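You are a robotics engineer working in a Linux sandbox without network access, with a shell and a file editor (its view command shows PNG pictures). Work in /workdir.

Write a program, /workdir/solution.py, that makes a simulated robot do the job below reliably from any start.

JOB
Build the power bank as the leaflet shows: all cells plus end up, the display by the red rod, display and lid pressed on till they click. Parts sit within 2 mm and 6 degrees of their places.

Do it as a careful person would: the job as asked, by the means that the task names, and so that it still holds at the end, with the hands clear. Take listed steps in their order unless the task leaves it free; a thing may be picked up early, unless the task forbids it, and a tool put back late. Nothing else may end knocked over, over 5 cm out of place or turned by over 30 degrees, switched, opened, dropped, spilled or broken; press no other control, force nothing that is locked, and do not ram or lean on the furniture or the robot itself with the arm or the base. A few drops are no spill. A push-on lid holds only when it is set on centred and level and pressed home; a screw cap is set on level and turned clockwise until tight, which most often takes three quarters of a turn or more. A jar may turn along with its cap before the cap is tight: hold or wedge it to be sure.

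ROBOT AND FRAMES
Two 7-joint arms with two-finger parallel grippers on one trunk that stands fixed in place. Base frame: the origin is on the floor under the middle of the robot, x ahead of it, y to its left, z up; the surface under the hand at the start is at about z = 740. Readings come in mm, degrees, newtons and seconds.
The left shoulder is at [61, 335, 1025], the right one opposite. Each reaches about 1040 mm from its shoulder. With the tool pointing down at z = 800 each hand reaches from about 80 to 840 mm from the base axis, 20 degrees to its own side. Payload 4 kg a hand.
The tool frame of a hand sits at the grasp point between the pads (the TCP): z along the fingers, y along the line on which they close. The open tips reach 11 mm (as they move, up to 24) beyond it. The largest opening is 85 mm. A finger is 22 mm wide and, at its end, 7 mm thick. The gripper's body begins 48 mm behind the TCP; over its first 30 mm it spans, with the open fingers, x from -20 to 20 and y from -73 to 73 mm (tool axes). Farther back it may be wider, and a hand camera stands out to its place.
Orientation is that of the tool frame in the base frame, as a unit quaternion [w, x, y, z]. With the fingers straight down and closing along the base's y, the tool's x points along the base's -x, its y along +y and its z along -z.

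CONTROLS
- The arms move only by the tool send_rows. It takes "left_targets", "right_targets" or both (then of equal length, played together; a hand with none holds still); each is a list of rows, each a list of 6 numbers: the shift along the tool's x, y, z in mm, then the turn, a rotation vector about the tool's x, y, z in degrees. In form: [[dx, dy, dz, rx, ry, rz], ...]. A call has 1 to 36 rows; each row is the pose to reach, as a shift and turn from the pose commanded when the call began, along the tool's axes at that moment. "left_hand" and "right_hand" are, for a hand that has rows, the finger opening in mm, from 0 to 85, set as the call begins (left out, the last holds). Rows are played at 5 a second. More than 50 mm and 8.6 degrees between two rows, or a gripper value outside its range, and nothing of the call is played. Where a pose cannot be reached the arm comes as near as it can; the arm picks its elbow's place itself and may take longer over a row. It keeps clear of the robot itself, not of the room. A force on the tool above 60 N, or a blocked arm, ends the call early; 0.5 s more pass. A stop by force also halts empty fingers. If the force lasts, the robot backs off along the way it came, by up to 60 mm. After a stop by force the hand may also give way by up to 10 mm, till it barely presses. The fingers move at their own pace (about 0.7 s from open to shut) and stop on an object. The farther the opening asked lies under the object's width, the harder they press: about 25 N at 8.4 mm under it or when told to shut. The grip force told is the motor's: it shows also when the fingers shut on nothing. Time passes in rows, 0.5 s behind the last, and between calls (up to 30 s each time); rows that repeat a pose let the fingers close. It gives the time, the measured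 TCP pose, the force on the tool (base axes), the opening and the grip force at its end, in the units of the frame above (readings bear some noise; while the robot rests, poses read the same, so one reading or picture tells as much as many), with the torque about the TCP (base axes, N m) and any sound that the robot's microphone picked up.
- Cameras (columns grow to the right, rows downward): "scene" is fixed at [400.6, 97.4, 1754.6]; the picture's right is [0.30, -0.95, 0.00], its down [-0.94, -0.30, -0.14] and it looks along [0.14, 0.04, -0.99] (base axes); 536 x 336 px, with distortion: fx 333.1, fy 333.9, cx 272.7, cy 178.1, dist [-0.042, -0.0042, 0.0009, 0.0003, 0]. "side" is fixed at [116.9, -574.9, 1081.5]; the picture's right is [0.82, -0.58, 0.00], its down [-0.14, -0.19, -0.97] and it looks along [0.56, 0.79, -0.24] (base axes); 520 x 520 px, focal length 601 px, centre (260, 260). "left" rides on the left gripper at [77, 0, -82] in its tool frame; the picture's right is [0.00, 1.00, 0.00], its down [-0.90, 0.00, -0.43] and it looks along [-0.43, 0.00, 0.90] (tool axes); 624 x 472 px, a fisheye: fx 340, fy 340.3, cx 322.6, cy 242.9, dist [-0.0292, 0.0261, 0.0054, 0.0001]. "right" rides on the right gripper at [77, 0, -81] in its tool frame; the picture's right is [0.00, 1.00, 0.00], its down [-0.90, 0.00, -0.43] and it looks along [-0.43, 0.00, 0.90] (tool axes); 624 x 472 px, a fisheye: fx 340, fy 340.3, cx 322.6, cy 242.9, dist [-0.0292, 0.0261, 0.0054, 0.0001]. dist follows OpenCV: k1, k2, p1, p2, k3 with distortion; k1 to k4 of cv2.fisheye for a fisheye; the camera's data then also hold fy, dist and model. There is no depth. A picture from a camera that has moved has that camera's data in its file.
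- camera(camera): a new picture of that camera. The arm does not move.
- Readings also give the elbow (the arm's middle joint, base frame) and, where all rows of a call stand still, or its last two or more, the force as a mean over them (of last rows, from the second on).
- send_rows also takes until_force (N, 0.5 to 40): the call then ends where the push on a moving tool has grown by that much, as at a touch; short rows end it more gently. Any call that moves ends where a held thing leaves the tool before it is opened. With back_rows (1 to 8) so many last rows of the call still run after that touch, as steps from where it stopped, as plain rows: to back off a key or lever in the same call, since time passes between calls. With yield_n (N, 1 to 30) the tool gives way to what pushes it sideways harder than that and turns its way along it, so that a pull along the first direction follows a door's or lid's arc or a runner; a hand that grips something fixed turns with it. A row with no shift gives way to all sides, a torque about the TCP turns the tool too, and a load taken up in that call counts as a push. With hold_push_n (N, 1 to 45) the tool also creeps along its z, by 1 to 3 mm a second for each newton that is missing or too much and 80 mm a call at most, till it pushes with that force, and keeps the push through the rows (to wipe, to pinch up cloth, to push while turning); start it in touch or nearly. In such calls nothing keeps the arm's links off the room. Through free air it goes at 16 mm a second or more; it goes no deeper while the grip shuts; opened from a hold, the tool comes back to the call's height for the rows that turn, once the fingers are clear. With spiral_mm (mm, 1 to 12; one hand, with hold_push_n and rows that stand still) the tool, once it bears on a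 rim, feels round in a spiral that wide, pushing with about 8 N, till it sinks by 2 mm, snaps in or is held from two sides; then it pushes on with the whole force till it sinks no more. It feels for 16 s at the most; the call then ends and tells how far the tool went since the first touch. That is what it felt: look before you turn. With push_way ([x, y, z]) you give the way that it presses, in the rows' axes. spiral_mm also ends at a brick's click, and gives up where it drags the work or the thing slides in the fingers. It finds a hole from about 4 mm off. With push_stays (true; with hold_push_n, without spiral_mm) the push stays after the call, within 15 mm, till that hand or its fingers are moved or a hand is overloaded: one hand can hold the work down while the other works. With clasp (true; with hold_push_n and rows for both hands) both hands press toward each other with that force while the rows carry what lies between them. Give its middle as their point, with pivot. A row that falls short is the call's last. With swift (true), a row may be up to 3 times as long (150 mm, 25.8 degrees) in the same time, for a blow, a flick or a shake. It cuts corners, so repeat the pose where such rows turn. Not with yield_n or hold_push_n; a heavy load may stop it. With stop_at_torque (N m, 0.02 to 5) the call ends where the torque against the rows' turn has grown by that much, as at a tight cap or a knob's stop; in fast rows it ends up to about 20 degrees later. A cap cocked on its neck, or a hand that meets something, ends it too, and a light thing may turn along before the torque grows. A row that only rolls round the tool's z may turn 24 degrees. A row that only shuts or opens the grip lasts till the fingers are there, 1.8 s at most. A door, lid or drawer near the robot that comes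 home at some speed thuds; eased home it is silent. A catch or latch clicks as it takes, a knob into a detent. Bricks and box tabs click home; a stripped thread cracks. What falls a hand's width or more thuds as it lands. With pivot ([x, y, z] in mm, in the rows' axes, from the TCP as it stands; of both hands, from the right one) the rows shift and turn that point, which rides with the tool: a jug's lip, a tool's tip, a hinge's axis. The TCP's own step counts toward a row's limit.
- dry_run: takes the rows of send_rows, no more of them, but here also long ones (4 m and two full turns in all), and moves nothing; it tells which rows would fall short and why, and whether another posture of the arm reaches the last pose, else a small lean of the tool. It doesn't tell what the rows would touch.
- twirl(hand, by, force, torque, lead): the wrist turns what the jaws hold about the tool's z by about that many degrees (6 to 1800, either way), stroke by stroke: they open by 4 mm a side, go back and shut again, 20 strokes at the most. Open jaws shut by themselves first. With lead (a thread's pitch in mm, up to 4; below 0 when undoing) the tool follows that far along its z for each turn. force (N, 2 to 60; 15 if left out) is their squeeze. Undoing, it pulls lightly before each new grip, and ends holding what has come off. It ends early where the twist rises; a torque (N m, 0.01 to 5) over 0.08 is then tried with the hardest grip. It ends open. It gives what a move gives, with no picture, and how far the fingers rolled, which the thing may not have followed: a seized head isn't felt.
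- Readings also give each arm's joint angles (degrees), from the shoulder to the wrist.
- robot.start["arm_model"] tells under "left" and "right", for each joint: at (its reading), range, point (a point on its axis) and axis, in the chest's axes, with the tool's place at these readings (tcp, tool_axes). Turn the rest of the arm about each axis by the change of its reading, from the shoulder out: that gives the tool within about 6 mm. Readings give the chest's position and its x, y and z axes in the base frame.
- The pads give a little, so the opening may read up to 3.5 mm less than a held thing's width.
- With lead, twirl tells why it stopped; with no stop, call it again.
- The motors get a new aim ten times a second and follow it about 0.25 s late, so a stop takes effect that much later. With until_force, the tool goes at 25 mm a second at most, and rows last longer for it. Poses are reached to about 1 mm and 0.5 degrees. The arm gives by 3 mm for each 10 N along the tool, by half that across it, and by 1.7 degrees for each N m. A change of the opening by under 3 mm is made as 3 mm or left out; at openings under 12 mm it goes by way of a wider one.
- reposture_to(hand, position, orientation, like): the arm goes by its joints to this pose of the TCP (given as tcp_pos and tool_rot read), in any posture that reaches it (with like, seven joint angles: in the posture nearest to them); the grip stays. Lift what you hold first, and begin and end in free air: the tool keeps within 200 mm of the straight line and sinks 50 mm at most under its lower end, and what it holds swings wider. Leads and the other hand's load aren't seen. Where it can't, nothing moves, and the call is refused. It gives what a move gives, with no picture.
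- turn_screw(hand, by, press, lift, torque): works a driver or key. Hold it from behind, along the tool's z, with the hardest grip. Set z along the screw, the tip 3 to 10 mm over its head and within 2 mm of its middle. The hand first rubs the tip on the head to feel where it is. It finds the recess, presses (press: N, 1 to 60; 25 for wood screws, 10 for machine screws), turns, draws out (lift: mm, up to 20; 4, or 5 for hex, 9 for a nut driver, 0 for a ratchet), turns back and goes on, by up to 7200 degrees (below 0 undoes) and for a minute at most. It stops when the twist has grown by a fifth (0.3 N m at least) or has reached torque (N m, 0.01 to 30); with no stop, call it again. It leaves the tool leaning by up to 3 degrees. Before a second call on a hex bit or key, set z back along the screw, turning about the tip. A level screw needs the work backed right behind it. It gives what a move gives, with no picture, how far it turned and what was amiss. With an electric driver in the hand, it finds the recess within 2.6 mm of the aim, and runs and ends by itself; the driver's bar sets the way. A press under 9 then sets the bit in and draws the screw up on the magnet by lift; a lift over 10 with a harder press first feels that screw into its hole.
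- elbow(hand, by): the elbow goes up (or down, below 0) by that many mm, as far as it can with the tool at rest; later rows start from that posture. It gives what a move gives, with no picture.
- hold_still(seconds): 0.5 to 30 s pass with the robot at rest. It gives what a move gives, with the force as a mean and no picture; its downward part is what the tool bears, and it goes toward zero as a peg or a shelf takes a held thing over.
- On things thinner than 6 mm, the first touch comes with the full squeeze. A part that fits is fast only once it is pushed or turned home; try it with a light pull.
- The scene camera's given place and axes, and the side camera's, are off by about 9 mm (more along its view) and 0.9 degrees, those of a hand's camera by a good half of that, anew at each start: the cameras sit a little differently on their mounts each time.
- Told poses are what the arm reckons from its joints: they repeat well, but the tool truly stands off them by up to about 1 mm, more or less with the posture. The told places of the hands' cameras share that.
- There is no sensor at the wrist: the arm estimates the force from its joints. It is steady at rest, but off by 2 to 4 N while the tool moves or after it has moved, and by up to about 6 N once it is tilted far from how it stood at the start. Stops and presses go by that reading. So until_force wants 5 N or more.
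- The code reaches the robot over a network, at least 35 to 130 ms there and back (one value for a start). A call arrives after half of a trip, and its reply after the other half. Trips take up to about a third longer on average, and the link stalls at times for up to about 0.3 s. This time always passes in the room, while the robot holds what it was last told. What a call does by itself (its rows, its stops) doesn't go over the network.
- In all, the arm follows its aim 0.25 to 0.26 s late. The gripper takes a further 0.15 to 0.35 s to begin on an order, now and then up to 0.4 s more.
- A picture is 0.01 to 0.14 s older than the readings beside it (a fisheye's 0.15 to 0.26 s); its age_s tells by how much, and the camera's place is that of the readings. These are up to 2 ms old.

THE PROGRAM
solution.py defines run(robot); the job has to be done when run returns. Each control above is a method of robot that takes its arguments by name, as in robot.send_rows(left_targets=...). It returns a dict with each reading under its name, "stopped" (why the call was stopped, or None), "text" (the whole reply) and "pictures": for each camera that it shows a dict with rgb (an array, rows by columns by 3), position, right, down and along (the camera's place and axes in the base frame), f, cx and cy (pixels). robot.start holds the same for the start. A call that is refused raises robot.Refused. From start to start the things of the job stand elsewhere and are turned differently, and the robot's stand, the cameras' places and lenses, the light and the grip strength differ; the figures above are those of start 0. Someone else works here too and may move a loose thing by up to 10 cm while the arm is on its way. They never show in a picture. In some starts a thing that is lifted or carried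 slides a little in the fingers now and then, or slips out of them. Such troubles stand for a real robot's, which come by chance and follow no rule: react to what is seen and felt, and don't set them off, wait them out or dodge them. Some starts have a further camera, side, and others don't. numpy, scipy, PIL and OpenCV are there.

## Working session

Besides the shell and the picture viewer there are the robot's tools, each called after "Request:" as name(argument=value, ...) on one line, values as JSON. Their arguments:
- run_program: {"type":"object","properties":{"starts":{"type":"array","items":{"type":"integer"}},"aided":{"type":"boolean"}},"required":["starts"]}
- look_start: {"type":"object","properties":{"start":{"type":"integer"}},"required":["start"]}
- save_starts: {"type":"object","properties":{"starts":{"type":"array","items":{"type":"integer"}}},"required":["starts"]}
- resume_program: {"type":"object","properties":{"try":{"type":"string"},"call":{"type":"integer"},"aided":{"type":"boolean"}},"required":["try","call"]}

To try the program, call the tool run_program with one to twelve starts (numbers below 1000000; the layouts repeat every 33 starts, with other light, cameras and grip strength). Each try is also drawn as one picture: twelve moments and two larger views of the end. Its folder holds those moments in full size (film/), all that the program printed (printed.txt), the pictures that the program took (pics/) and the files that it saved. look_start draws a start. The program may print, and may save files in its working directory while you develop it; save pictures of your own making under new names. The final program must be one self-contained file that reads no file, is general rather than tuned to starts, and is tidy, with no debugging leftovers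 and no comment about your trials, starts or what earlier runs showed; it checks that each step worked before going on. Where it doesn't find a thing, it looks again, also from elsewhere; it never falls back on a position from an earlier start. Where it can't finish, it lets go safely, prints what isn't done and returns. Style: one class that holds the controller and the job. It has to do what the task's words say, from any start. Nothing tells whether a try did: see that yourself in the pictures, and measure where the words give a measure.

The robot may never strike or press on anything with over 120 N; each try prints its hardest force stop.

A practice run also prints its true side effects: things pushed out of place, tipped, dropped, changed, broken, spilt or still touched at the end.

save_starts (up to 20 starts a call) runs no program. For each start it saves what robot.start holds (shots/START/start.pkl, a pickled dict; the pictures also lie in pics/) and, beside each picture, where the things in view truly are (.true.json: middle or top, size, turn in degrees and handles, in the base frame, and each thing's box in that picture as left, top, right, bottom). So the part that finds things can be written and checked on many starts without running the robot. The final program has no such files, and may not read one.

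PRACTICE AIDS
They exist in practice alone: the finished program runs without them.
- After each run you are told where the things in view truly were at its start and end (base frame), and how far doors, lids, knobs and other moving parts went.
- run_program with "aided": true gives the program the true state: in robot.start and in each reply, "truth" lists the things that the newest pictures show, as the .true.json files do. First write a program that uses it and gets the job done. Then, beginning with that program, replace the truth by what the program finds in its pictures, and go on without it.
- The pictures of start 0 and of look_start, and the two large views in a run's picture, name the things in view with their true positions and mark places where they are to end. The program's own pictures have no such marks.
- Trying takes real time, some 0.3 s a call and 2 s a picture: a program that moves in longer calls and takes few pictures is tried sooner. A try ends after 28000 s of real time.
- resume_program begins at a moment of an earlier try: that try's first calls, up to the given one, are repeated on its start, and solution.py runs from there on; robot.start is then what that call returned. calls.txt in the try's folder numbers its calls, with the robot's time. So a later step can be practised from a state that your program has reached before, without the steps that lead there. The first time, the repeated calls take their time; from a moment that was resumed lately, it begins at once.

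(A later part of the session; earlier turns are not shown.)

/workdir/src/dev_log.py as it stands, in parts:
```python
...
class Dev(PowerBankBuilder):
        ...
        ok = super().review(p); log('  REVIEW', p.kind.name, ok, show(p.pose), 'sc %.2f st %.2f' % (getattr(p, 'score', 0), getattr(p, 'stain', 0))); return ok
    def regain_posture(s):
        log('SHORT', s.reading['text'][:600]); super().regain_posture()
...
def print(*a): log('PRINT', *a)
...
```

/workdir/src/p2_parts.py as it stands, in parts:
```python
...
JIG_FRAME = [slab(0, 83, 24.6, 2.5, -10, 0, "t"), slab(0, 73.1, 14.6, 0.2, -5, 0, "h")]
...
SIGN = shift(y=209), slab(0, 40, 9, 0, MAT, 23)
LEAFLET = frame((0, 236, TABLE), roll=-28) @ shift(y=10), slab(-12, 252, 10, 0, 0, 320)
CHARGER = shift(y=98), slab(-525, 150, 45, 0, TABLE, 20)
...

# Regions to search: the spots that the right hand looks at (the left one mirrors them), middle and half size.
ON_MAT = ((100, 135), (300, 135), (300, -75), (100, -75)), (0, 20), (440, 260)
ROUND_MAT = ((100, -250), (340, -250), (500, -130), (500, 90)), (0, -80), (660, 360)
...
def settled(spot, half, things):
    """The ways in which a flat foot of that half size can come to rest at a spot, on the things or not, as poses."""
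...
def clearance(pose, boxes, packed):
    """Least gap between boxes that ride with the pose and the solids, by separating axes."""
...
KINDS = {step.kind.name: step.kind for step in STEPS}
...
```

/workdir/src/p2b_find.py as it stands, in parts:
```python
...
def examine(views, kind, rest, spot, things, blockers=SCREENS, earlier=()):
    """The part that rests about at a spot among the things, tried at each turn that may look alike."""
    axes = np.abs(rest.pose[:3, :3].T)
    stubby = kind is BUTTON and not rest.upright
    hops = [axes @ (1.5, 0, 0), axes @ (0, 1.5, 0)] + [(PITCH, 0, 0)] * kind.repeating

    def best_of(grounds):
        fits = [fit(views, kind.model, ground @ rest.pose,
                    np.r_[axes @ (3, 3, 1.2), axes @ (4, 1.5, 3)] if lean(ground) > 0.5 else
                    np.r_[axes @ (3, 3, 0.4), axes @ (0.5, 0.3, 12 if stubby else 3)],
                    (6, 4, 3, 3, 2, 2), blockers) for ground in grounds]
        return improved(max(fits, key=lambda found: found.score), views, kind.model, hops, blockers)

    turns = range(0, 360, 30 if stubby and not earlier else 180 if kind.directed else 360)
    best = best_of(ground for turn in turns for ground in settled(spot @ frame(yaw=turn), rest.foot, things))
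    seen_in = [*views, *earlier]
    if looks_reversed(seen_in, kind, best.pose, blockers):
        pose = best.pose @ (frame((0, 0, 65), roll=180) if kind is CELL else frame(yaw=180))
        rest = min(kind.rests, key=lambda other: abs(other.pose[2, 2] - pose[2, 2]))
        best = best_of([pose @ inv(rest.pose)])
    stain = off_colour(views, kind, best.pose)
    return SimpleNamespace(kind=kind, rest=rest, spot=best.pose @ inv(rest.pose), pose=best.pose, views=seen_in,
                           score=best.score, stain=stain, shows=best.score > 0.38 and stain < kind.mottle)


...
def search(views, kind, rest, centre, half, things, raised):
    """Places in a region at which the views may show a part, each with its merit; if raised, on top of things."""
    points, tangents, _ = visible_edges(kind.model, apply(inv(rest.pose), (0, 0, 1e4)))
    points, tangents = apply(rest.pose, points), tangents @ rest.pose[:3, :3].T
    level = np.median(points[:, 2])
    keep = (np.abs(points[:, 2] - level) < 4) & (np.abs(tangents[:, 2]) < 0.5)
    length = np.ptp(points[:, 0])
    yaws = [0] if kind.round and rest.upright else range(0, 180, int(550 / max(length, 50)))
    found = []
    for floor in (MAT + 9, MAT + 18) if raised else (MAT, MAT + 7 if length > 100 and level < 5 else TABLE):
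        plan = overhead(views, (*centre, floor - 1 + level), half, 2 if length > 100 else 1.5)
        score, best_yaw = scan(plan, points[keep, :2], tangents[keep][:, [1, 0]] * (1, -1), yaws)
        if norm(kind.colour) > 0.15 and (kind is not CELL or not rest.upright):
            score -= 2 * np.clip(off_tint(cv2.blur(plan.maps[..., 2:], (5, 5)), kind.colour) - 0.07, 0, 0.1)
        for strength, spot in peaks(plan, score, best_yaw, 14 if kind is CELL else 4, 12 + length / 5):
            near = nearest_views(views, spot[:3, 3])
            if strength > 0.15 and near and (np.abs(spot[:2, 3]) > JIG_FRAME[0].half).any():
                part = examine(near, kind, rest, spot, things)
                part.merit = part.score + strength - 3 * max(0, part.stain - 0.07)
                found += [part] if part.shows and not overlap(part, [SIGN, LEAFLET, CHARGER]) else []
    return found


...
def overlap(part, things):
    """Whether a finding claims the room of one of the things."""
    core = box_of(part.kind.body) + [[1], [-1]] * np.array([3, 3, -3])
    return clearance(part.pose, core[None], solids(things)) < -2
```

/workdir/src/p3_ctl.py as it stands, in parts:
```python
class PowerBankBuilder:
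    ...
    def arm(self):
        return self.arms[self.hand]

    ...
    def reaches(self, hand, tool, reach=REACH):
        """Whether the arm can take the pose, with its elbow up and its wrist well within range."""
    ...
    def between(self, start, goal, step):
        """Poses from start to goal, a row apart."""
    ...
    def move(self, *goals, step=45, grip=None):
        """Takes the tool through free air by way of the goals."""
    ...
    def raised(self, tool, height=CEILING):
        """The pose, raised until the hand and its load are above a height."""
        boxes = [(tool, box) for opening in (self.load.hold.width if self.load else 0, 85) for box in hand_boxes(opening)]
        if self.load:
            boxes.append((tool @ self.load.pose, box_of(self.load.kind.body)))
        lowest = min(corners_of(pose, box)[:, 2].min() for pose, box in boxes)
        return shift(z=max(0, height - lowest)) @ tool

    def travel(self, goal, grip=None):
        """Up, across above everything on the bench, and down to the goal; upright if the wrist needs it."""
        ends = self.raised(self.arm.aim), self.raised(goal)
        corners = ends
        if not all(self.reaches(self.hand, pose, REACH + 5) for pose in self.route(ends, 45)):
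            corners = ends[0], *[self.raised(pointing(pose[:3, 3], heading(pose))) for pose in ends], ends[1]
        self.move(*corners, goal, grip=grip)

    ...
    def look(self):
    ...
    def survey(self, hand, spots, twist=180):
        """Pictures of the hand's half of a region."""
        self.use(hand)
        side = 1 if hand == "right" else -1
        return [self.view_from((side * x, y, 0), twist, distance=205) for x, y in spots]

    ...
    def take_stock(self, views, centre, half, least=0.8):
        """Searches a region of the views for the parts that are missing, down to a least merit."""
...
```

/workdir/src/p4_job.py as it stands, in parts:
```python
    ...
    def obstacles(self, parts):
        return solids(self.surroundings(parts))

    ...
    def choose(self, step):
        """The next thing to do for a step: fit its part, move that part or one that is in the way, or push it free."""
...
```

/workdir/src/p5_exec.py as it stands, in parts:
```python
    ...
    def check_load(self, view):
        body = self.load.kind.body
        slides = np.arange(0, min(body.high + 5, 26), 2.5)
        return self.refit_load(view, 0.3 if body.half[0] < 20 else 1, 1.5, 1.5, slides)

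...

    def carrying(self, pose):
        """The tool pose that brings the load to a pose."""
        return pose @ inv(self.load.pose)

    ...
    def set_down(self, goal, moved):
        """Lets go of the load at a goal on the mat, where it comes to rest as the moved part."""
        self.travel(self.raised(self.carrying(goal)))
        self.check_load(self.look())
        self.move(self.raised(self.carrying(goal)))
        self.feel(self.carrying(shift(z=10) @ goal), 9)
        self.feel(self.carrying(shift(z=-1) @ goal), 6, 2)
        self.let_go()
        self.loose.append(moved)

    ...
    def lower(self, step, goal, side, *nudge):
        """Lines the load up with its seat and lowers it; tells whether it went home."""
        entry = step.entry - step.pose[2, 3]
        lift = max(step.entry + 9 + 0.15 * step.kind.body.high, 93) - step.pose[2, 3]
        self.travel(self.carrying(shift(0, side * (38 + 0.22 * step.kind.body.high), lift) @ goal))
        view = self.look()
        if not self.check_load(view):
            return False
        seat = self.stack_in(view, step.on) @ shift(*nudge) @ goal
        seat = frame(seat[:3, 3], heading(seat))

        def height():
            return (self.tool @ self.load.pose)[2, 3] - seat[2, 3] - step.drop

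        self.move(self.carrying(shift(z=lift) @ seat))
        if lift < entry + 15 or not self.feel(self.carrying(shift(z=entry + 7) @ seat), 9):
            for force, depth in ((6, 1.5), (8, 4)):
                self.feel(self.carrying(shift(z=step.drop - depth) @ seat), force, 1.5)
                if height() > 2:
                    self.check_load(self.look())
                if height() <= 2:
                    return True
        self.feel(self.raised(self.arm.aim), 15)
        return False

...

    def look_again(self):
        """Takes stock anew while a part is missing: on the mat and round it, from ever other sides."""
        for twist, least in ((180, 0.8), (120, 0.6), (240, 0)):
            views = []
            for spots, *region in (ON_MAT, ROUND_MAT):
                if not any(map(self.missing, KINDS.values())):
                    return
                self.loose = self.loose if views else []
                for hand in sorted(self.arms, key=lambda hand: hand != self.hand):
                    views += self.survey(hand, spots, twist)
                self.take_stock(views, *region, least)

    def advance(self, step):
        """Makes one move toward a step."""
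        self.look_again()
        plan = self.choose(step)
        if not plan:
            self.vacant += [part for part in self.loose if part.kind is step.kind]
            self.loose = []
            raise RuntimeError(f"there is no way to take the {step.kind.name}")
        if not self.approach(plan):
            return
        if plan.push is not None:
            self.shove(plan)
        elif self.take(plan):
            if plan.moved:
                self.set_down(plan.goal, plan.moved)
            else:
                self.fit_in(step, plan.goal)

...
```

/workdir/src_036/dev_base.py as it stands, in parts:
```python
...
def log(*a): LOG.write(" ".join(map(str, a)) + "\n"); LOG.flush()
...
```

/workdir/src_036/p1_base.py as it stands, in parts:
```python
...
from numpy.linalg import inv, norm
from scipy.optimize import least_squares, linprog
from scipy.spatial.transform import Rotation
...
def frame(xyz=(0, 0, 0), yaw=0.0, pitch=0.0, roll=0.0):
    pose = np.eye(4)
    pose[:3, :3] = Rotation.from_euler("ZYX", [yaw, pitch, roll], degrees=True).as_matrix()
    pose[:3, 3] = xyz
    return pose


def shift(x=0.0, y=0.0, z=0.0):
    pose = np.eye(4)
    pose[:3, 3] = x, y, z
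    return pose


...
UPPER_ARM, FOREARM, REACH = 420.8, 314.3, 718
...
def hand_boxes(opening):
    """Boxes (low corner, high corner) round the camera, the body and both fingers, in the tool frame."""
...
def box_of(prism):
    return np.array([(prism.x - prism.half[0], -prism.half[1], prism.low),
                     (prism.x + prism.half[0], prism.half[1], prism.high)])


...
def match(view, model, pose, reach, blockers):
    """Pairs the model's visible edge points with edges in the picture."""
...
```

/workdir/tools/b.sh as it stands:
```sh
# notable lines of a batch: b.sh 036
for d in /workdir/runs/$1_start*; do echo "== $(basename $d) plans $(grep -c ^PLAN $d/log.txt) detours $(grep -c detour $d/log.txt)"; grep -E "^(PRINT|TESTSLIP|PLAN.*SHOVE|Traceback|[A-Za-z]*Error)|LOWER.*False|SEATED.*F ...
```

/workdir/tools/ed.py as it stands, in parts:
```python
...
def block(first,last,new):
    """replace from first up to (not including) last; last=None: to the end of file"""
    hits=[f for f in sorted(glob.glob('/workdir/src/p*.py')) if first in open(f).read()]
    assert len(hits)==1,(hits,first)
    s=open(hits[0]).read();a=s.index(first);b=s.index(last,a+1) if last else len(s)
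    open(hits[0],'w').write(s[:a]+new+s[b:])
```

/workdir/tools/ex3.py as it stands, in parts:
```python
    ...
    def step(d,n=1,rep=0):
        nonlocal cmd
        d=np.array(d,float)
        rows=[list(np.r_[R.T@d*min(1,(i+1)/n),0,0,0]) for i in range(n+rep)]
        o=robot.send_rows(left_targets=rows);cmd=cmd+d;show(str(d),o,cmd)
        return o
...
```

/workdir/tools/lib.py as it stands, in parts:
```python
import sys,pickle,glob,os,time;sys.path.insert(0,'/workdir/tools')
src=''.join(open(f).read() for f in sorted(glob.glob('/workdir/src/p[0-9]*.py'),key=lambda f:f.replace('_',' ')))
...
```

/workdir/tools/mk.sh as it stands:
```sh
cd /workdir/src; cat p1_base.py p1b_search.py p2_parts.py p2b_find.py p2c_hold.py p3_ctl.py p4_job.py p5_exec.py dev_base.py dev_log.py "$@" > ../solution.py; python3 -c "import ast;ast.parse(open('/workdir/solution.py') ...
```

View /tmp/a.png

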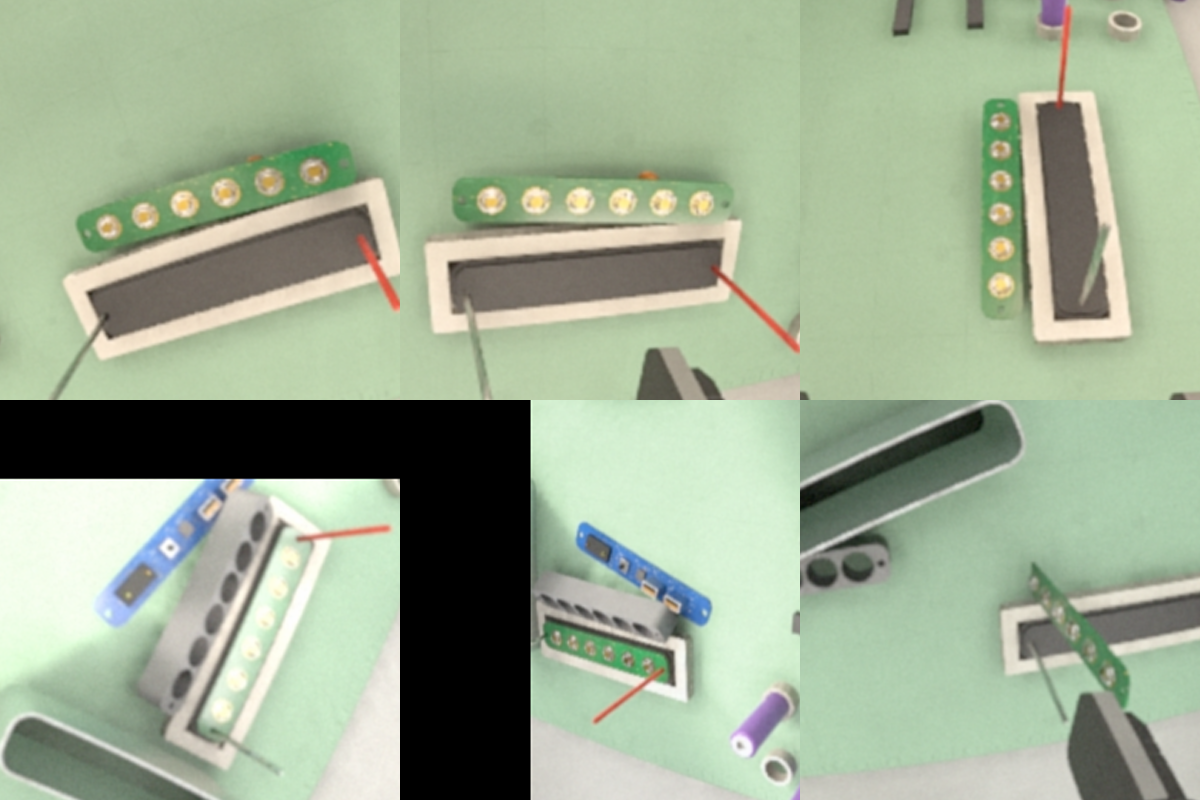

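```bash
cd /workdir && cat > /tmp/e5.py <<'E'
import sys; sys.path.insert(0,'/workdir/tools'); from ed import *
rep('''    def carrying(self, pose):''','''    def carry(self, goal):
        """Takes the load to a pose, slowly and no higher than the things on the way ask."""
        load, start, goal = self.load, self.arm.aim, self.carrying(goal)
        things, fingers = self.obstacles(self.loose), hand_boxes(load.hold.width)
        boxes = np.array([box_of(prism) for prism in load.kind.solids])

        def clear(pose):
            while pose[2, 3] < 250 and min(clearance(pose, fingers, things), clearance(pose @ load.pose, boxes, things)) < 10:
                pose = shift(z=8) @ pose
            return pose

        level = min(start[2, 3], goal[2, 3])
        ends = [shift(z=level - pose[2, 3]) @ pose for pose in (start, goal)]
        path = [clear(self.raised(pose, 11)) for pose in [ends[0], *self.between(*ends, 20)]]
        heights = maximum_filter1d([pose[2, 3] for pose in path], 3)
        path = [shift(z=height - pose[2, 3]) @ pose for pose, height in zip(path, heights)]
        if all(self.reaches(self.hand, pose, REACH + 5) for pose in path):
            self.move(*path, goal, step=24)
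        else:
            self.travel(goal)

    def carrying(self, pose):''')
rep('''from scipy.optimize import''','''from scipy.ndimage import maximum_filter1d
from scipy.optimize import''')
rep('''        self.travel(self.raised(self.carrying(goal)))
        self.check_load(self.look())
        self.move(self.raised(self.carrying(goal)))
''','''        self.carry(shift(z=30) @ goal)
        self.check_load(self.look())
        self.move(self.carrying(shift(z=30) @ goal))
''')
rep('''        self.travel(self.carrying(shift(0, side * (38 + 0.22 * step.kind.body.high), lift) @ goal))
''','''        self.carry(shift(0, side * 58, lift) @ goal)
''')
rep('''        self.move(self.carrying(shift(z=lift) @ seat))
''','''        self.move(self.carrying(shift(z=lift) @ seat), step=24)
''')
rep('''    best = best_of(ground for turn in turns for ground in settled(spot @ frame(yaw=turn), rest.foot, things))
''','''    grounds = [ground for turn in turns for ground in settled(spot @ frame(yaw=turn), rest.foot, things)]
    best = best_of(grounds + [spot] * bool(earlier))
''')
rep('''not overlap(part, [SIGN, LEAFLET, CHARGER])''','''not overlap(part, NO_PLACES)''')
rep('''
# Regions to search''','''NO_PLACES = [SIGN, LEAFLET, CHARGER, (shift(z=-4), JIG_FRAME[0])]

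# Regions to search''')
block('''    def look_again(self):''','''        plan = self.choose(step)''','''    def look_again(self, kind):
        """Takes stock anew: on the mat and, until a part of the kind shows, round it and from other sides."""
        for twist, least in ((180, 0.8), (120, 0.6), (240, 0)):
            self.loose, views = [], []
            for spots, *region in (ON_MAT, ROUND_MAT):
                for hand in sorted(self.arms, key=lambda hand: hand != self.hand):
                    views += self.survey(hand, spots, twist)
                self.take_stock(views, *region, least)
                if any(part.kind is kind for part in self.loose):
                    return

    def advance(self, step):
        """Makes one move toward a step."""
        if any(map(self.missing, KINDS.values())):
            self.look_again(step.kind)
''')
rep('''    def regain_posture(s):''','''    def travel(s, goal, **k):
        if s.load: log('  HIGH', s.load.kind.name)
        super().travel(goal, **k)
    def regain_posture(s):''')
E
python3 /tmp/e5.py && sed -i 's/PRINT|TESTSLIP/PRINT|  HIGH|TESTSLIP/' tools/b.sh && bash tools/mk.sh; grep -n "REVIEW.*False" runs/036*/log.txt | cut -c1-120
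```

```text
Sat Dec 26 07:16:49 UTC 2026
runs/036_start334/log.txt:398:  REVIEW cell False [ 20.54 133.07   6.94  -4.34  89.17  -0.98] sc 0.40 st 0.12
runs/036_start334/log.txt:454:  REVIEW cell False [ 113.56  228.88   -7.48  179.13   89.97 -179.22] sc 0.41 st 0.15
runs/036_start348/log.txt:412:  REVIEW white holder False [-83.23 129.62 -10.38 101.57   0.03   0.05] sc 0.75 st 0.01
runs/036_start350/log.txt:596:  REVIEW display False [275.25 175.27 -10.51 124.21  -0.01   0.  ] sc 0.67 st 0.03
```

```bash
cd /workdir && grep -c slipped runs/036*/log.txt | tr '\n' ' '
```

```text
runs/036_start334/log.txt:1 runs/036_start335/log.txt:0 runs/036_start341/log.txt:1 runs/036_start344/log.txt:3 runs/036_start346/log.txt:1 runs/036_start347/log.txt:1 runs/036_start348/log.txt:0 runs/036_start349/log.txt:0 runs/036_start350/log.txt:1 runs/036_start351/log.txt:0 runs/036_start353/log.txt:0 runs/036_start355/log.txt:0 
```

Request:
run_program(starts=[334,346,347,344], aided=true)

```text
start 334: the program ran to its end; ended at 962 s after 561 calls; force stops 0; side effects: none; picture: runs/038_start334/film.png
truly, at the start (base frame, mm): green spring board middle [680.0, 15.0, 755.0], turned -90.0 degrees; tall grey cell holder middle [640.0, 445.0, 755.0], turned -90.0 degrees; purple cell middle [430.0, 61.0, 749.0], turned 92.0 degrees; purple cell middle [533.0, 32.0, 778.0], turned -6.0 degrees; purple cell middle [541.0, -93.0, 778.0], turned -104.0 degrees; purple cell middle [565.0, 70.0, 778.0], turned -90.0 degrees; purple cell middle [565.0, 15.0, 778.0], turned -90.0 degrees; purple cell middle [565.0, -40.0, 778.0], turned -90.0 degrees; white cell holder middle [580.0, 445.0, 752.0], turned -90.0 degrees; blue control board middle [701.0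, 195.0, 753.0], turned 87.0 degrees; orange button middle [640.0, 210.0, 751.0], turned -103.0 degrees; aluminium sleeve middle [729.0, 430.0, 790.0], turned 116.0 degrees; charge display middle [733.0, -15.0, 750.0], turned -90.0 degrees; black port lid middle [475.0, 510.0, 750.0], turned -21.0 degrees; black end cap middle [570.0, 230.0, 795.0], turned -90.0 degrees; green job board middle [625.0, 230.0, 759.0], turned -90.0 degrees
truly, at the end (base frame, mm): green spring board middle [571.0, 230.0, 763.0], turned -90.0 degrees; tall grey cell holder middle [571.0, 231.0, 771.0], turned -90.0 degrees; purple cell middle [571.0, 179.0, 798.0], turned -64.0 degrees; purple cell middle [571.0, 200.0, 798.0], turned 101.0 degrees; purple cell middle [570.0, 241.0, 798.0], turned 46.0 degrees; purple cell middle [571.0, 282.0, 798.0], turned -15.0 degrees; purple cell middle [570.0, 262.0, 798.0], turned 60.0 degrees; purple cell middle [571.0, 221.0, 798.0], turned 60.0 degrees; white cell holder middle [571.0, 231.0, 827.0], turned -90.0 degrees; blue control board middle [571.0, 230.0, 839.0], turned -90.0 degrees; orange button middle [570.0, 218.0, 844.0], turned -29.0 degrees; aluminium sleeve middle [570.0, 230.0, 801.0], turned 90.0 degrees; charge display middle [570.0, 188.0, 842.0], turned -90.0 degrees; black port lid middle [570.0, 230.0, 843.0], turned -90.0 degrees; black end cap middle [570.0, 230.0, 795.0], turned -90.0 degrees; white usb lead middle [487.0, 703.0, 742.0]
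solution.py:1418: UserWarning: Gimbal lock detected. Setting third angle to zero since it is not possible to uniquely determine all angles.
  plan = self.choose(step)

start 346: the program ran to its end; ended at 1208 s after 659 calls; force stops 0; side effects: none; picture: runs/038_start346/film.png
truly, at the start (base frame, mm): green spring board middle [680.0, -85.0, 755.0], turned -90.0 degrees; tall grey cell holder middle [634.0, 242.0, 755.0], turned -83.0 degrees; purple cell middle [471.0, -18.0, 778.0], turned 42.0 degrees; purple cell middle [510.0, -85.0, 778.0], turned -90.0 degrees; purple cell middle [522.0, -234.0, 772.0], turned -68.0 degrees; purple cell middle [565.0, -30.0, 778.0], turned -90.0 degrees; purple cell middle [565.0, -85.0, 778.0], turned -90.0 degrees; purple cell middle [565.0, -140.0, 778.0], turned -90.0 degrees; white cell holder middle [580.0, 345.0, 752.0], turned -90.0 degrees; blue control board middle [626.0, -13.0, 758.0], turned 79.0 degrees; orange button middle [657.0, -189.0, 751.0], turned -130.0 degrees; aluminium sleeve middle [707.0, 385.0, 790.0], turned -91.0 degrees; charge display middle [733.0, -115.0, 750.0], turned -90.0 degrees; black port lid middle [471.0, 352.0, 750.0], turned -124.0 degrees; black end cap middle [570.0, 130.0, 795.0], turned -90.0 degrees; green job board middle [625.0, 130.0, 759.0], turned -90.0 degrees
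truly, at the end (base frame, mm): green spring board middle [571.0, 130.0, 763.0], turned -90.0 degrees; tall grey cell holder middle [571.0, 130.0, 771.0], turned -90.0 degrees; purple cell middle [570.0, 78.0, 798.0], turned -78.0 degrees; purple cell middle [570.0, 140.0, 798.0], turned 132.0 degrees; purple cell middle [571.0, 99.0, 798.0], turned 82.0 degrees; purple cell middle [570.0, 161.0, 798.0], turned 60.0 degrees; purple cell middle [571.0, 120.0, 798.0], turned 60.0 degrees; purple cell middle [571.0, 182.0, 798.0], turned 60.0 degrees; white cell holder middle [571.0, 130.0, 827.0], turned -90.0 degrees; blue control board middle [570.0, 129.0, 839.0], turned -90.0 degrees; orange button middle [570.0, 118.0, 844.0], turned 122.0 degrees; aluminium sleeve middle [570.0, 130.0, 801.0], turned -90.0 degrees; charge display middle [570.0, 87.0, 842.0], turned -90.0 degrees; black port lid middle [570.0, 130.0, 843.0], turned -90.0 degrees; white usb lead middle [487.0, 603.0, 742.0]; white wide usb plug middle [466.0, 698.0, 744.0], turned 0.0 degrees

start 347: the program ran to its end; ended at 1099 s after 620 calls; force stops 0; side effects: none; picture: runs/038_start347/film.png
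truly, at the start (base frame, mm): green spring board middle [680.0, -85.0, 755.0], turned -90.0 degrees; tall grey cell holder middle [640.0, 345.0, 755.0], turned -90.0 degrees; purple cell middle [523.0, 12.0, 778.0], turned -153.0 degrees; purple cell middle [510.0, -85.0, 778.0], turned -90.0 degrees; purple cell middle [510.0, -140.0, 778.0], turned -90.0 degrees; purple cell middle [565.0, -30.0, 778.0], turned -90.0 degrees; purple cell middle [565.0, -85.0, 778.0], turned -90.0 degrees; purple cell middle [560.0, -177.0, 778.0], turned 151.0 degrees; white cell holder middle [580.0, 345.0, 752.0], turned -90.0 degrees; blue control board middle [680.0, 187.0, 753.0], turned -44.0 degrees; orange button middle [714.0, -85.0, 751.0], turned 42.0 degrees; aluminium sleeve middle [745.0, 403.0, 790.0], turned -150.0 degrees; charge display middle [767.0, -141.0, 750.0], turned -34.0 degrees; black port lid middle [473.0, 403.0, 750.0], turned -69.0 degrees; black end cap middle [570.0, 130.0, 795.0], turned -90.0 degrees; green job board middle [625.0, 130.0, 759.0], turned -90.0 degrees
truly, at the end (base frame, mm): green spring board middle [570.0, 130.0, 763.0], turned -90.0 degrees; tall grey cell holder middle [570.0, 130.0, 771.0], turned 90.0 degrees; purple cell middle [570.0, 99.0, 798.0], turned -78.0 degrees; purple cell middle [570.0, 140.0, 798.0], turned 60.0 degrees; purple cell middle [571.0, 120.0, 798.0], turned 60.0 degrees; purple cell middle [570.0, 182.0, 798.0], turned 58.0 degrees; purple cell middle [570.0, 161.0, 798.0], turned -154.0 degrees; purple cell middle [570.0, 79.0, 798.0], turned 101.0 degrees; white cell holder middle [570.0, 130.0, 827.0], turned -90.0 degrees; blue control board middle [570.0, 130.0, 839.0], turned -90.0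 degrees; orange button middle [571.0, 118.0, 844.0], turned -165.0 degrees; aluminium sleeve middle [570.0, 130.0, 801.0], turned -90.0 degrees; charge display middle [570.0, 88.0, 842.0], turned -90.0 degrees; black port lid middle [570.0, 130.0, 843.0], turned -90.0 degrees; white usb lead middle [487.0, 603.0, 742.0]; blue usb lead middle [563.0, 628.0, 742.0]
solution.py:1418: UserWarning: Gimbal lock detected. Setting third angle to zero since it is not possible to uniquely determine all angles.
  plan = self.choose(step)

start 344: the program ran to its end; ended at 869 s after 500 calls; force stops 0; side effects: none; picture: runs/038_start344/film.png
truly, at the start (base frame, mm): green spring board middle [680.0, -85.0, 755.0], turned -90.0 degrees; tall grey cell holder middle [640.0, 345.0, 755.0], turned -90.0 degrees; purple cell middle [439.0, -47.0, 772.0], turned -47.0 degrees; purple cell middle [527.0, -99.0, 778.0], turned -153.0 degrees; purple cell middle [543.0, -195.0, 778.0], turned 101.0 degrees; purple cell middle [565.0, -30.0, 778.0], turned -90.0 degrees; purple cell middle [565.0, -85.0, 778.0], turned -90.0 degrees; purple cell middle [565.0, -140.0, 778.0], turned -90.0 degrees; white cell holder middle [580.0, 345.0, 752.0], turned -90.0 degrees; blue control board middle [751.0, -8.0, 753.0], turned 104.0 degrees; orange button middle [714.0, 29.0, 751.0], turned 117.0 degrees; aluminium sleeve middle [751.0, 377.0, 790.0], turned -79.0 degrees; charge display middle [733.0, -115.0, 750.0], turned -90.0 degrees; black port lid middle [459.0, 405.0, 750.0], turned 36.0 degrees; black end cap middle [570.0, 130.0, 795.0], turned -90.0 degrees; green job board middle [625.0, 130.0, 759.0], turned -90.0 degrees
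truly, at the end (base frame, mm): green spring board middle [570.0, 130.0, 763.0], turned -90.0 degrees; tall grey cell holder middle [570.0, 130.0, 771.0], turned -90.0 degrees; purple cell middle [570.0, 182.0, 798.0], turned 167.0 degrees; purple cell middle [570.0, 141.0, 798.0], turned -3.0 degrees; purple cell middle [570.0, 78.0, 798.0], turned -102.0 degrees; purple cell middle [570.0, 99.0, 798.0], turned 60.0 degrees; purple cell middle [570.0, 161.0, 798.0], turned -14.0 degrees; purple cell middle [570.0, 120.0, 798.0], turned 60.0 degrees; white cell holder middle [570.0, 130.0, 827.0], turned -90.0 degrees; blue control board middle [570.0, 130.0, 839.0], turned -90.0 degrees; orange button middle [570.0, 118.0, 844.0], turned 118.0 degrees; aluminium sleeve middle [570.0, 130.0, 801.0], turned -90.0 degrees; charge display middle [571.0, 88.0, 842.0], turned -90.0 degrees; black port lid middle [570.0, 130.0, 843.0], turned -90.0 degrees; white usb lead middle [487.0, 603.0, 742.0]; blue usb lead middle [563.0, 628.0, 742.0]
```

```bash
cd /workdir; bash tools/b.sh 038 170 22; grep -h -B1 "slipped" runs/038*/log.txt | grep "mv" | cut -c1-80; grep -hE "^  mv.*(STOP|e \[).* (6|8) " runs/038_start344/log.txt | head -20 | cut -c1-200
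```

```text
== 038_start334 plans 20 detours 4
      1 PRINT Setback: the cell slipped out of the fingers
      1   REVIEW white holder False [-215.05    9.54  -10.6    -0.05   -0.01    0.26] sc 0.83 st 0.02
      1   HIGH display
== 038_start344 plans 15 detours 0
      1   HIGH spring board
      1 PRINT Setback: the cell slipped out of the fingers
      1   LOWER cell ((-1.0), 0, 0) False
      1   HIGH cell
      1   LOWER cell ((1.0), 0, 0) False
      1   HIGH cell
      1   LOWER sleeve ((1.0), 0, 0) False
== 038_start346 plans 22 detours 5
      1   HIGH spring board
      2 PRINT Setback: the cell slipped out of the fingers
      1   HIGH cell
      1   HIGH button
      1 PRINT Setback: the button slipped out of the fingers
      1   HIGH button
      1   LOWER lid ((-1.0), 0, 0) False
== 038_start347 plans 21 detours 3
      1   HIGH spring board
      1   mv r call 76 t 148 [ 52.93  71.78 135.83 179.9 ] e [-51.88  15.08 -18.85]   F [-1.2, 0.5, -0.6] o 0.0 thud load None
      1 PRINT Setback: the spring board slipped out of the fingers
      1   HAND cell [-0. -0.  0. -0. -0.  0.] UNSEEN
      1   LOWER cell ((-1.0), 0, 0) False
      1   HAND cell [-0. -0.  0. -0. -0.  0.] UNSEEN
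      1   LOWER cell ((1.0), 0, 0) False
      1   HAND cell [-0. -0.  0. -0. -0.  0.] UNSEEN
      1   LOWER cell ((1.0), 1.2, 0) False
      1   HAND cell [-0. -0.  0. -0. -0.  0.] UNSEEN
      1   LOWER cell ((1.0), -1.2, 0) False
      1   HAND cell [-0. -0.  0. -0. -0.  0.] UNSEEN
      1   LOWER cell ((-1.0), 0, 1.2) False
      1   HAND cell [-0. -0.  0. -0. -0.  0.] UNSEEN
      1   LOWER cell ((-1.0), 0, -1.2) False
      1 PRINT Setback: the cell does not go into its seat
      1   HAND cell [-0. -0.  0. -0. -0.  0.] UNSEEN
      1   REVIEW cell False [ 90.  100.  -10.5   0.    0.    0. ] sc 0.00 st 0.00
      1 PRINT Setback: the cell slipped out of the fingers
      1   HIGH cell
      1   HIGH button
  mv l call 150 t 268 [104.9  -45.25  77.69  91.34] e [-135.86   12.25   81.99] 
  mv l call 125 t 236 [ -52.85  -58.97  113.92 -179.95] e [ 0.67 -0.99 45.13]  S
  mv l call 125 t 235 [ 69.71 -82.58  77.42  89.39] e [-121.3   -24.84   81.8 ] 
  mv l call 168 t 329 [-51.92 -57.44 160.32 179.92] e [-0.2   0.58 -0.95]  STOP 
  mv r call 491 t 909 [  12.84   57.73  126.51 -179.97] e [-0.19 -0.12 -2.65]  S
  mv r call 76 t 148 [ 52.93  71.78 135.83 179.9 ] e [-51.88  15.08 -18.85]  STO
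  mv r call 342 t 604 [209.03 -28.62  77.33  87.59] e [-157.41   29.49   82.7 ] 
  mv r call 80 t 158 [   0.43   -0.13   29.37 -179.65] e [-0.25  0.3  -0.36] 6   F [1.1, -0.4, 0.6] o 22.1  load [-0.19 -0.26  8.11  0.19  0.07 -0.12]
  mv l call 105 t 204 [ -0.57   0.22  35.02 179.88] e [ 0.23  0.61 -1.25] 6 STOP  F [0.9, 1.6, 1.4] o 24.1  load [-0.06  0.18  5.62 -0.16 -0.21 -0.1 ]
  mv l call 173 t 337 [-52.17   0.43  75.52 179.8 ] e [ 0.04  0.29 -1.6 ] 6   F [-1.5, -0.4, 2.9] o 18.0  load [-51.85   0.12   8.7   -0.2   -0.3   -0.02]
  mv l call 198 t 377 [-30.86  -0.29  76.72 179.72] e [-0.38  0.04 -1.41] 6   F [-0.7, 1.2, 2.9] o 18.0  load [-30.83  -0.52   8.56  -0.28  -0.09  -0.27]
  mv l call 224 t 419 [ -10.26   -0.11   75.62 -179.95] e [-0.22  0.17 -1.47] 6 STOP  F [0.0, 0.3, 1.7] o 18.4  load [-10.01  -0.03   8.64   0.04  -0.31   0.06]
  mv l call 250 t 461 [  10.34   -0.34   76.02 -179.79] e [ 0.04  0.44 -1.19] 6   F [-1.7, 1.0, 2.3] o 18.0  load [10.06 -0.24  7.96  0.21  0.22  0.15]
  mv l call 276 t 503 [  31.34    0.04   76.02 -179.63] e [-0.33  0.46 -1.54] 6   F [-1.6, 0.2, 3.4] o 18.0  load [31.32  0.15  8.29  0.37 -0.07  0.15]
  mv r call 303 t 545 [  50.93    0.49  104.67 -179.98] e [  0.17   0.89 -15.76] 6 STOP  F [-0.5, 0.5, -0.1] o 18.0  load [51.23  0.28 23.22  0.02  0.18 -0.22]
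  mv r call 306 t 549 [  50.93    0.49  104.57 -179.66] e [  0.64   0.87 -18.5 ] 8 STOP  F [-0.3, 0.7, -0.4] o 18.0  load [51.95  0.36 23.46  0.35 -0.51 -0.12]
  mv r call 315 t 564 [  51.43   -0.21  104.47 -179.82] e [ -0.63   0.26 -15.96] 6 STOP  F [0.2, 0.2, 0.6] o 18.0  load [51.71 -0.48 23.02  0.19  0.2  -0.23]
  mv r call 318 t 567 [  51.13   -0.01  104.37 -179.82] e [ -0.47   0.28 -18.42] 8 STOP  F [-0.5, -0.6, 0.3] o 18.0  load [51.96  0.73 22.99  0.19 -0.14  0.53]
  mv r call 327 t 584 [  51.13    0.49   89.77 -179.85] e [ 0.14  0.22 -1.54] 6   F [2.2, 0.4, 3.1] o 18.0  load [52.54 -0.    8.65  0.1  -0.02 -0.18]
  mv l call 352 t 627 [  -1.26    0.12   91.32 -179.87] e [ 0.31  0.16 -1.89] 6 STOP  F [-1.1, 0.0, 1.7] o 24.1  load [-0.16  0.2  64.28 -0.05 -0.15  0.02]
  mv l call 378 t 668 [ -19.86   -0.25  106.22 -179.7 ] e [ 0.67  0.16 -1.24] 6   F [0.5, 0.9, 2.4] o 6.8  load [ 0.35 -0.07 75.63  0.32 -0.09 -0.07]
  mv r call 403 t 707 [ 42.63   0.48 111.37 179.62] e [ 0.46  0.88 -3.48] 6   F [-0.9, 0.3, 4.4] o 16.0  load [41.74  0.34 84.77 -0.32 -0.09 -0.18]
  mv r call 429 t 748 [ 18.43  -0.03 109.27 179.92] e [-0.24  0.23  0.28] 6   F [-0.9, -0.3, -0.5] o 11.9  load [12.07 -0.11 79.1  -0.04 -0.02 -0.15]
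  mv l call 455 t 792 [  -0.17    0.72  109.62 -179.95] e [  0.33   0.58 -24.34] 6 STOP  F [0.6, -0.3, -1.9] o 28.9  load [-0.04  0.79 22.82 -0.18  0.09 -0.05]
  mv l call 458 t 796 [  -0.07    0.72  109.62 -179.95] e [  0.49   0.52 -26.07] 8 STOP  F [0.1, -1.0, -1.5] o 28.9  load [ 0.14  0.85 22.05 -0.09 -0.09  0.01]
  mv l call 467 t 815 [   0.24   -0.18   86.12 -179.47] e [ 0.34 -0.24 -0.37] 6   F [-0.4, 2.5, 0.1] o 28.9  load [ 0.35  0.13 -1.27  0.33 -0.15  0.13]
  mv l call 491 t 852 [  0.63   0.23 110.62   0.37] e [ 0.21  0.02 -0.88] 6   F [0.4, 1.6, 2.0] o 28.9  load [ 0.44 -0.06 82.8   0.09  0.12 -0.5 ]
```

```bash
cd /workdir && grep -c "LOWER.*False" runs/036*/log.txt | tr '\n' ' '; echo; n=$(grep -n UNSEEN runs/038_start347/log.txt | head -1 | cut -d: -f1); sed -n "$((n-42)),$((n+1))p" runs/038_start347/log.txt | grep -v "^      T [^c]" | cut -c1-170; n=$(grep -n "LOWER.*False" runs/038_start344/log.txt | head -1 | cut -d: -f1); sed -n "$((n-32)),$((n+1))p" runs/038_start344/log.txt | grep -E "HAND|jig|grey|mv|view|T " | cut -c1-170
```

```text
runs/036_start334/log.txt:0 runs/036_start335/log.txt:0 runs/036_start341/log.txt:0 runs/036_start344/log.txt:0 runs/036_start346/log.txt:0 runs/036_start347/log.txt:0 runs/036_start348/log.txt:0 runs/036_start349/log.txt:1 runs/036_start350/log.txt:0 runs/036_start351/log.txt:0 runs/036_start353/log.txt:0 runs/036_start355/log.txt:0 
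  mv l call 173 t 338 [-52.25   0.08  96.5  179.96] e [-0.33 -0.28  0.13] 9   F [0.2, -1.8, 2.2] o 17.9  load [-52.24  -0.01  30.89  -0.04   0.23  -0.08]
  mv l call 174 t 342 [-52.45   0.58  74.3  179.96] e [-0.13  0.21 -1.38] 6   F [0.9, -0.2, 4.8] o 17.9  load [-52.44   0.49   8.69  -0.04   0.23  -0.08]
  LOWER cell (np.float64(-1.0), 0, 0) True
  mv l call 175 t 343 [-52.55   0.28  72.9  179.96] e [-0.03 -0.08  0.03]    F [1.2, 1.0, 1.8] o 27.7  load None
  mv l call 177 t 346 [-52.35   0.08 134.7  179.96] e [-0.14 -0.2  -0.36]    F [-0.7, 0.0, -0.2] o 27.7  load None
  mv l call 178 t 347 [-52.25   0.08 134.4  179.96] e [-0.21 -0.16  0.01]    F [-0.6, -0.2, -0.5] o 85.1  load None
  view 44 t 348
      T cell [-53.15  -0.32  41.3 ] 150.0 0
    fit jig sc 0.82 n 643 pose [ 0.18 -0.15 -0.12 -0.12  0.   -0.  ] d [ 0.18 -0.15 -0.12 -0.    0.   -0.12]
    fit cell sc 0.53 n 176 pose [-52.05   0.03   8.57  -0.12  -0.05  -0.2 ] d [-0.23  0.07 -0.11 -0.19 -0.05  0.  ]
    fit cell sc 0.34 n 181 pose [-51.66  -0.11  11.93  -0.12   0.05   0.13] d [ 0.16 -0.07  0.25  0.13  0.04 -0.  ]
    fit cell sc 0.33 n 184 pose [-51.78  -0.06  14.79  -0.12   0.02   0.03] d [ 0.04 -0.02  0.11  0.04  0.01 -0.  ]
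    fit cell sc 0.33 n 190 pose [-51.49  -0.08  18.27  -0.12   0.1    0.03] d [ 0.33 -0.05  0.59  0.03  0.1   0.  ]
  SEATED cell True
PLAN 3 cell call 180 ('cell', 'left', (0, 0, 0, 0), 0, 'cost 0.0', 'direct') 0s
  view 45 t 355
    fit cell sc 0.69 n 184 pose [215.32  -4.75 -10.51   0.     0.02   0.07] d [ 0.13  0.25 -0.01  0.07  0.02  0.  ]
    fit cell sc 0.39 n 220 pose [215.75  -4.52  -0.03  -0.     0.02   0.01] d [ 0.56  0.47 -0.03  0.01  0.02 -0.  ]
    fit cell sc 0.69 n 184 pose [215.37  -4.86 -10.48   0.    -0.02  -0.04] d [ 0.18  0.14 -0.01  0.08  0.02  0.  ]
  REVIEW cell True [215.32  -4.75 -10.51   0.     0.02   0.07] sc 0.69 st 0.01
  mv l call 185 t 360 [214.76  -4.55  88.4   30.02] e [-0.36 -0.53  0.34] 9   F [-1.0, -1.3, 3.2] o 31.9  load None
  view 46 t 361
    fit cell sc 0.56 n 184 pose [215.39  -4.71 -10.62  -0.     0.     0.02] d [ 0.08  0.04 -0.11 -0.05 -0.01 -0.  ]
  mv l call 188 t 363 [215.36  -4.85  55.4   30.02] e [0.01 0.03 0.49] 9   F [-0.9, -0.9, 0.6] o 31.9  load None
  mv l call 189 t 364 [215.36  -4.75  57.    30.02] e [ 0.06 -0.05 -1.11]    F [-1.6, -0.6, 2.4] o 17.9  load None
  mv l call 190 t 366 [215.36  -4.75  57.    30.02] e [ 0.06 -0.05 -1.11]    F [-1.7, -0.6, 3.5] o 17.9  load None
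  view 47 t 367
    fit cell sc 0.46 n 117 pose [ 214.97   -4.8   -10.51 -149.88    0.01   -0.17] d [ 0.22 -0.11  0.   -0.14  0.08  0.  ]
  HAND cell [ 0.22 -0.11  0.   -0.14  0.08  0.  ] 
  view 48 t 376
      T cell [-38.03 -56.29 113.3 ] 144.0 12
    fit cell sc 0.15 n 157 pose [-31.57 -58.06  92.98  -0.01   0.43  -0.01] d [-0.15 -0.    0.28  0.01  0.21 -0.  ]
    fit cell sc 0.16 n 160 pose [-31.27 -58.06  89.98  -0.01   0.04   0.04] d [ 0.15 -0.01 -0.21  0.07 -0.18 -0.  ]
    fit cell sc 0.16 n 163 pose [-31.36 -58.06  87.76  -0.01   0.17   0.03] d [ 0.05 -0.01  0.07  0.06 -0.05 -0.  ]
    fit cell sc 0.17 n 167 pose [-31.44 -58.06  85.02  -0.01   0.25   0.03] d [-0.03 -0.01 -0.18  0.05  0.03 -0.  ]
    fit cell sc 0.15 n 170 pose [-31.4  -58.08  82.27  -0.01   0.18   0.04] d [ 0.01 -0.03 -0.42  0.06 -0.04 -0.  ]
    fit cell sc 0.14 n 174 pose [-31.38 -58.06  79.89  -0.01   0.15   0.01] d [ 0.04 -0.01 -0.31  0.04 -0.07 -0.  ]
    fit cell sc 0.27 n 175 pose [-31.48 -58.02  78.63  -0.01   0.36  -0.07] d [-0.08  0.03  0.93 -0.04  0.14  0.  ]
    fit cell sc 0.14 n 179 pose [-31.61 -58.05  75.63  -0.01   0.49  -0.06] d [-0.2   0.    0.44 -0.03  0.27  0.  ]
    fit cell sc 0.13 n 183 pose [-31.56 -58.06  72.93  -0.01   0.41  -0.02] d [-0.14 -0.01  0.24  0.01  0.19 -0.  ]
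    fit cell sc 0.12 n 190 pose [-31.19 -58.07  68.92  -0.01  -0.14   0.  ] d [ 0.22 -0.02 -1.27  0.03 -0.36 -0.  ]
    fit cell sc 0.15 n 192 pose [-31.53 -58.06  67.81  -0.01   0.37  -0.02] d [-0.12 -0.01  0.12  0.    0.15 -0.  ]
  HAND cell [-0. -0.  0. -0. -0.  0.] UNSEEN
  LOWER cell (np.float64(-1.0), 0, 0) False
    fit grey holder sc 0.82 n 307 pose [ 0.02 -0.29  6.01  0.16 -0.05 -0.1 ] d [-0.43 -0.29  0.13 -0.15 -0.04  0.13]
  mv r call 302 t 543 [  51.73    0.09  112.17 -179.98] e [-0.26  0.33  0.44] 9   F [0.2, 0.3, -0.7] o 18.0  load [52.03 -0.12 30.72  0.02  0.18 -0.22]
  mv r call 303 t 545 [  50.93    0.49  104.67 -179.98] e [  0.17   0.89 -15.76] 6 STOP  F [-0.5, 0.5, -0.1] o 18.0  load [51.23  0.28 23.22  0.02  0.18 -0.22]
  view 69 t 546
      T cell [50.03  2.19 55.47] -12.0 4
  HAND cell [ 0.94 -0.16  0.35 -0.06 -0.85 -0.  ] 
  mv r call 306 t 549 [  50.93    0.49  104.57 -179.66] e [  0.64   0.87 -18.5 ] 8 STOP  F [-0.3, 0.7, -0.4] o 18.0  load [51.95  0.36 23.46  0.35 -0.51 -0.12]
  view 70 t 550
  HAND cell [-0.02  0.05 -0.04  0.03  0.03  0.  ] 
  mv r call 309 t 554 [  51.63    0.39  191.47 -179.82] e [-0.7  -0.1  -0.22] 15   F [-0.9, -1.5, -1.2] o 18.0  load [ 52.52   0.42 110.32   0.19  -0.4   -0.01]
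```

```bash
cd /workdir && n=$(grep -n "LOWER.*False" runs/038_start344/log.txt | head -1 | cut -d: -f1); sed -n "$((n-62)),$((n-30))p" runs/038_start344/log.txt | grep -vE "sc 0\.[0-2]" | cut -c1-170; python3 - <<'E'
import glob,re
for f in sorted(glob.glob('/workdir/runs/03[0-8]*/log.txt')):
    for l in open(f):
        m=re.match(r'  HAND ([a-z ]+) \[(.*)\]',l)
        if m:
            v=[float(x) for x in m[2].split()]
            if max(map(abs,v))>2.2: print(f[14:26],m[1],v)
E
```

```text
  view 65 t 518
    fit cell sc 0.66 n 220 pose [325.83 -26.92 -10.53  -0.     0.03   0.07] d [ 0.12 -0.17 -0.03  0.07  0.03  0.  ]
    fit cell sc 0.66 n 220 pose [325.83 -26.83 -10.41   0.     0.07   0.13] d [ 0.12 -0.08 -0.03  0.06  0.03 -0.  ]
  REVIEW cell True [325.83 -26.83 -10.41   0.     0.07   0.13] sc 0.66 st 0.00
  mv r call 288 t 522 [325.74 -27.7   88.07  30.02] e [-0.5   0.54  0.79] 9   F [1.1, 0.4, 0.8] o 32.0  load None
  view 66 t 524
    fit cell sc 0.58 n 220 pose [325.85 -26.76 -10.62   0.     0.1    0.38] d [ 0.02  0.07 -0.21  0.24  0.03 -0.  ]
  mv r call 291 t 526 [325.74 -27.8   55.57  30.02] e [-0.55  0.63  0.42] 9   F [0.9, 0.2, -0.2] o 32.0  load None
  mv r call 292 t 527 [325.74 -27.8   55.57  30.02] e [-0.55  0.63  0.42]    F [1.0, 0.2, 0.0] o 18.4  load None
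  mv r call 293 t 528 [325.74 -27.8   55.57  30.02] e [-0.55  0.63  0.42]    F [0.6, 0.2, -0.2] o 18.4  load None
  view 67 t 529
    fit cell sc 0.49 n 155 pose [ 325.79  -26.98  -10.34 -149.82    0.24   -0.65] d [ 0.02 -0.56  0.07 -0.54  0.3   0.  ]
  HAND cell [ 0.02 -0.56  0.07 -0.54  0.3   0.  ] 
  mv r call 297 t 536 [ 52.06 -59.71 159.37 179.86] e [ 0.13 -1.65 -0.47]    F [-0.3, -1.1, -2.7] o 18.0  load [ 51.99 -59.81  93.46  -0.14  -0.11  -0.13]
  mv r call 298 t 537 [ 52.46 -58.01 159.17 179.86] e [-0.27  0.05 -0.25]    F [-0.8, -1.2, -1.9] o 18.0  load [ 52.39 -58.11  93.26  -0.14  -0.11  -0.13]
  view 68 t 538
      T cell [ 50.05 -56.81 110.47] -12.0 5
    fit cell sc 0.33 n 172 pose [ 51.6  -58.13  78.08   0.01   0.75  -0.09] d [-0.6  -0.01 -0.07  0.06  0.78  0.  ]
    fit cell sc 0.35 n 175 pose [ 51.51 -58.12  77.62   0.01   0.98  -0.15] d [-0.69 -0.    1.96 -0.    1.01  0.  ]
  HAND cell [ -0.7    0.04 -15.54  -0.     1.01   0.  ] 
    fit jig sc 0.75 n 409 pose [ 0.45  0.   -0.02  0.03 -0.01  0.05] d [ 0.45  0.   -0.02  0.05 -0.01  0.03]
    fit grey holder sc 0.82 n 307 pose [ 0.02 -0.29  6.01  0.16 -0.05 -0.1 ] d [-0.43 -0.29  0.13 -0.15 -0.04  0.13]
  mv r call 302 t 543 [  51.73    0.09  112.17 -179.98] e [-0.26  0.33  0.44] 9   F [0.2, 0.3, -0.7] o 18.0  load [52.03 -0.12 30.72  0.02  0.18 -0.22]
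  mv r call 303 t 545 [  50.93    0.49  104.67 -179.98] e [  0.17   0.89 -15.76] 6 STOP  F [-0.5, 0.5, -0.1] o 18.0  load [51.23  0.28 23.22  0.02  0.18 -0.22]
030_start1/l cell [0.47, 0.19, -11.8, 0.03, -0.46, 0.0]
030_start8/l cell [-0.32, -0.3, -11.34, -0.27, 0.51, -0.0]
030_start8/l sleeve [0.58, 0.46, -2.58, 0.3, -0.06, -0.14]
030_start8/l sleeve [-0.07, -0.05, -6.22, -0.02, 0.02, -0.02]
036_start334 cell [0.14, 0.8, -12.2, 0.73, -0.07, 0.0]
036_start335 cell [-0.86, -0.01, -20.54, -0.03, 1.21, -0.0]
036_start341 cell [1.78, -0.18, -9.53, -0.05, -2.05, 0.0]
036_start341 cell [0.13, -0.45, -17.93, -0.27, -0.06, -0.01]
036_start346 white holder [-0.08, 0.0, -3.2, 0.07, 0.0, -0.1]
036_start346 button [0.08, -0.1, -2.46, -0.0, -0.01, 0.0]
036_start347 sleeve [3.88, -0.17, -0.58, -0.34, -2.78, 0.0]
036_start350 cell [-0.54, 0.76, -6.49, 0.54, 0.76, -0.01]
036_start355 display [-0.55, 0.21, -3.48, -0.0, 0.02, 0.03]
038_start334 control board [0.3, -0.03, -2.27, -0.0, 2.02, -0.05]
038_start334 lid [0.13, -0.01, -2.6, 0.07, -1.22, -0.18]
038_start344 cell [-0.7, 0.04, -15.54, -0.0, 1.01, 0.0]
038_start344 cell [-2.44, 1.93, 0.33, 1.52, 2.24, 0.01]
038_start346 sleeve [-0.2, -0.33, -7.27, -0.35, 0.04, -0.13]
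038_start346 sleeve [0.1, 0.04, -2.62, 0.02, -0.23, 0.06]
038_start347 cell [-0.11, -0.46, -8.51, -0.48, 0.33, -0.0]
```

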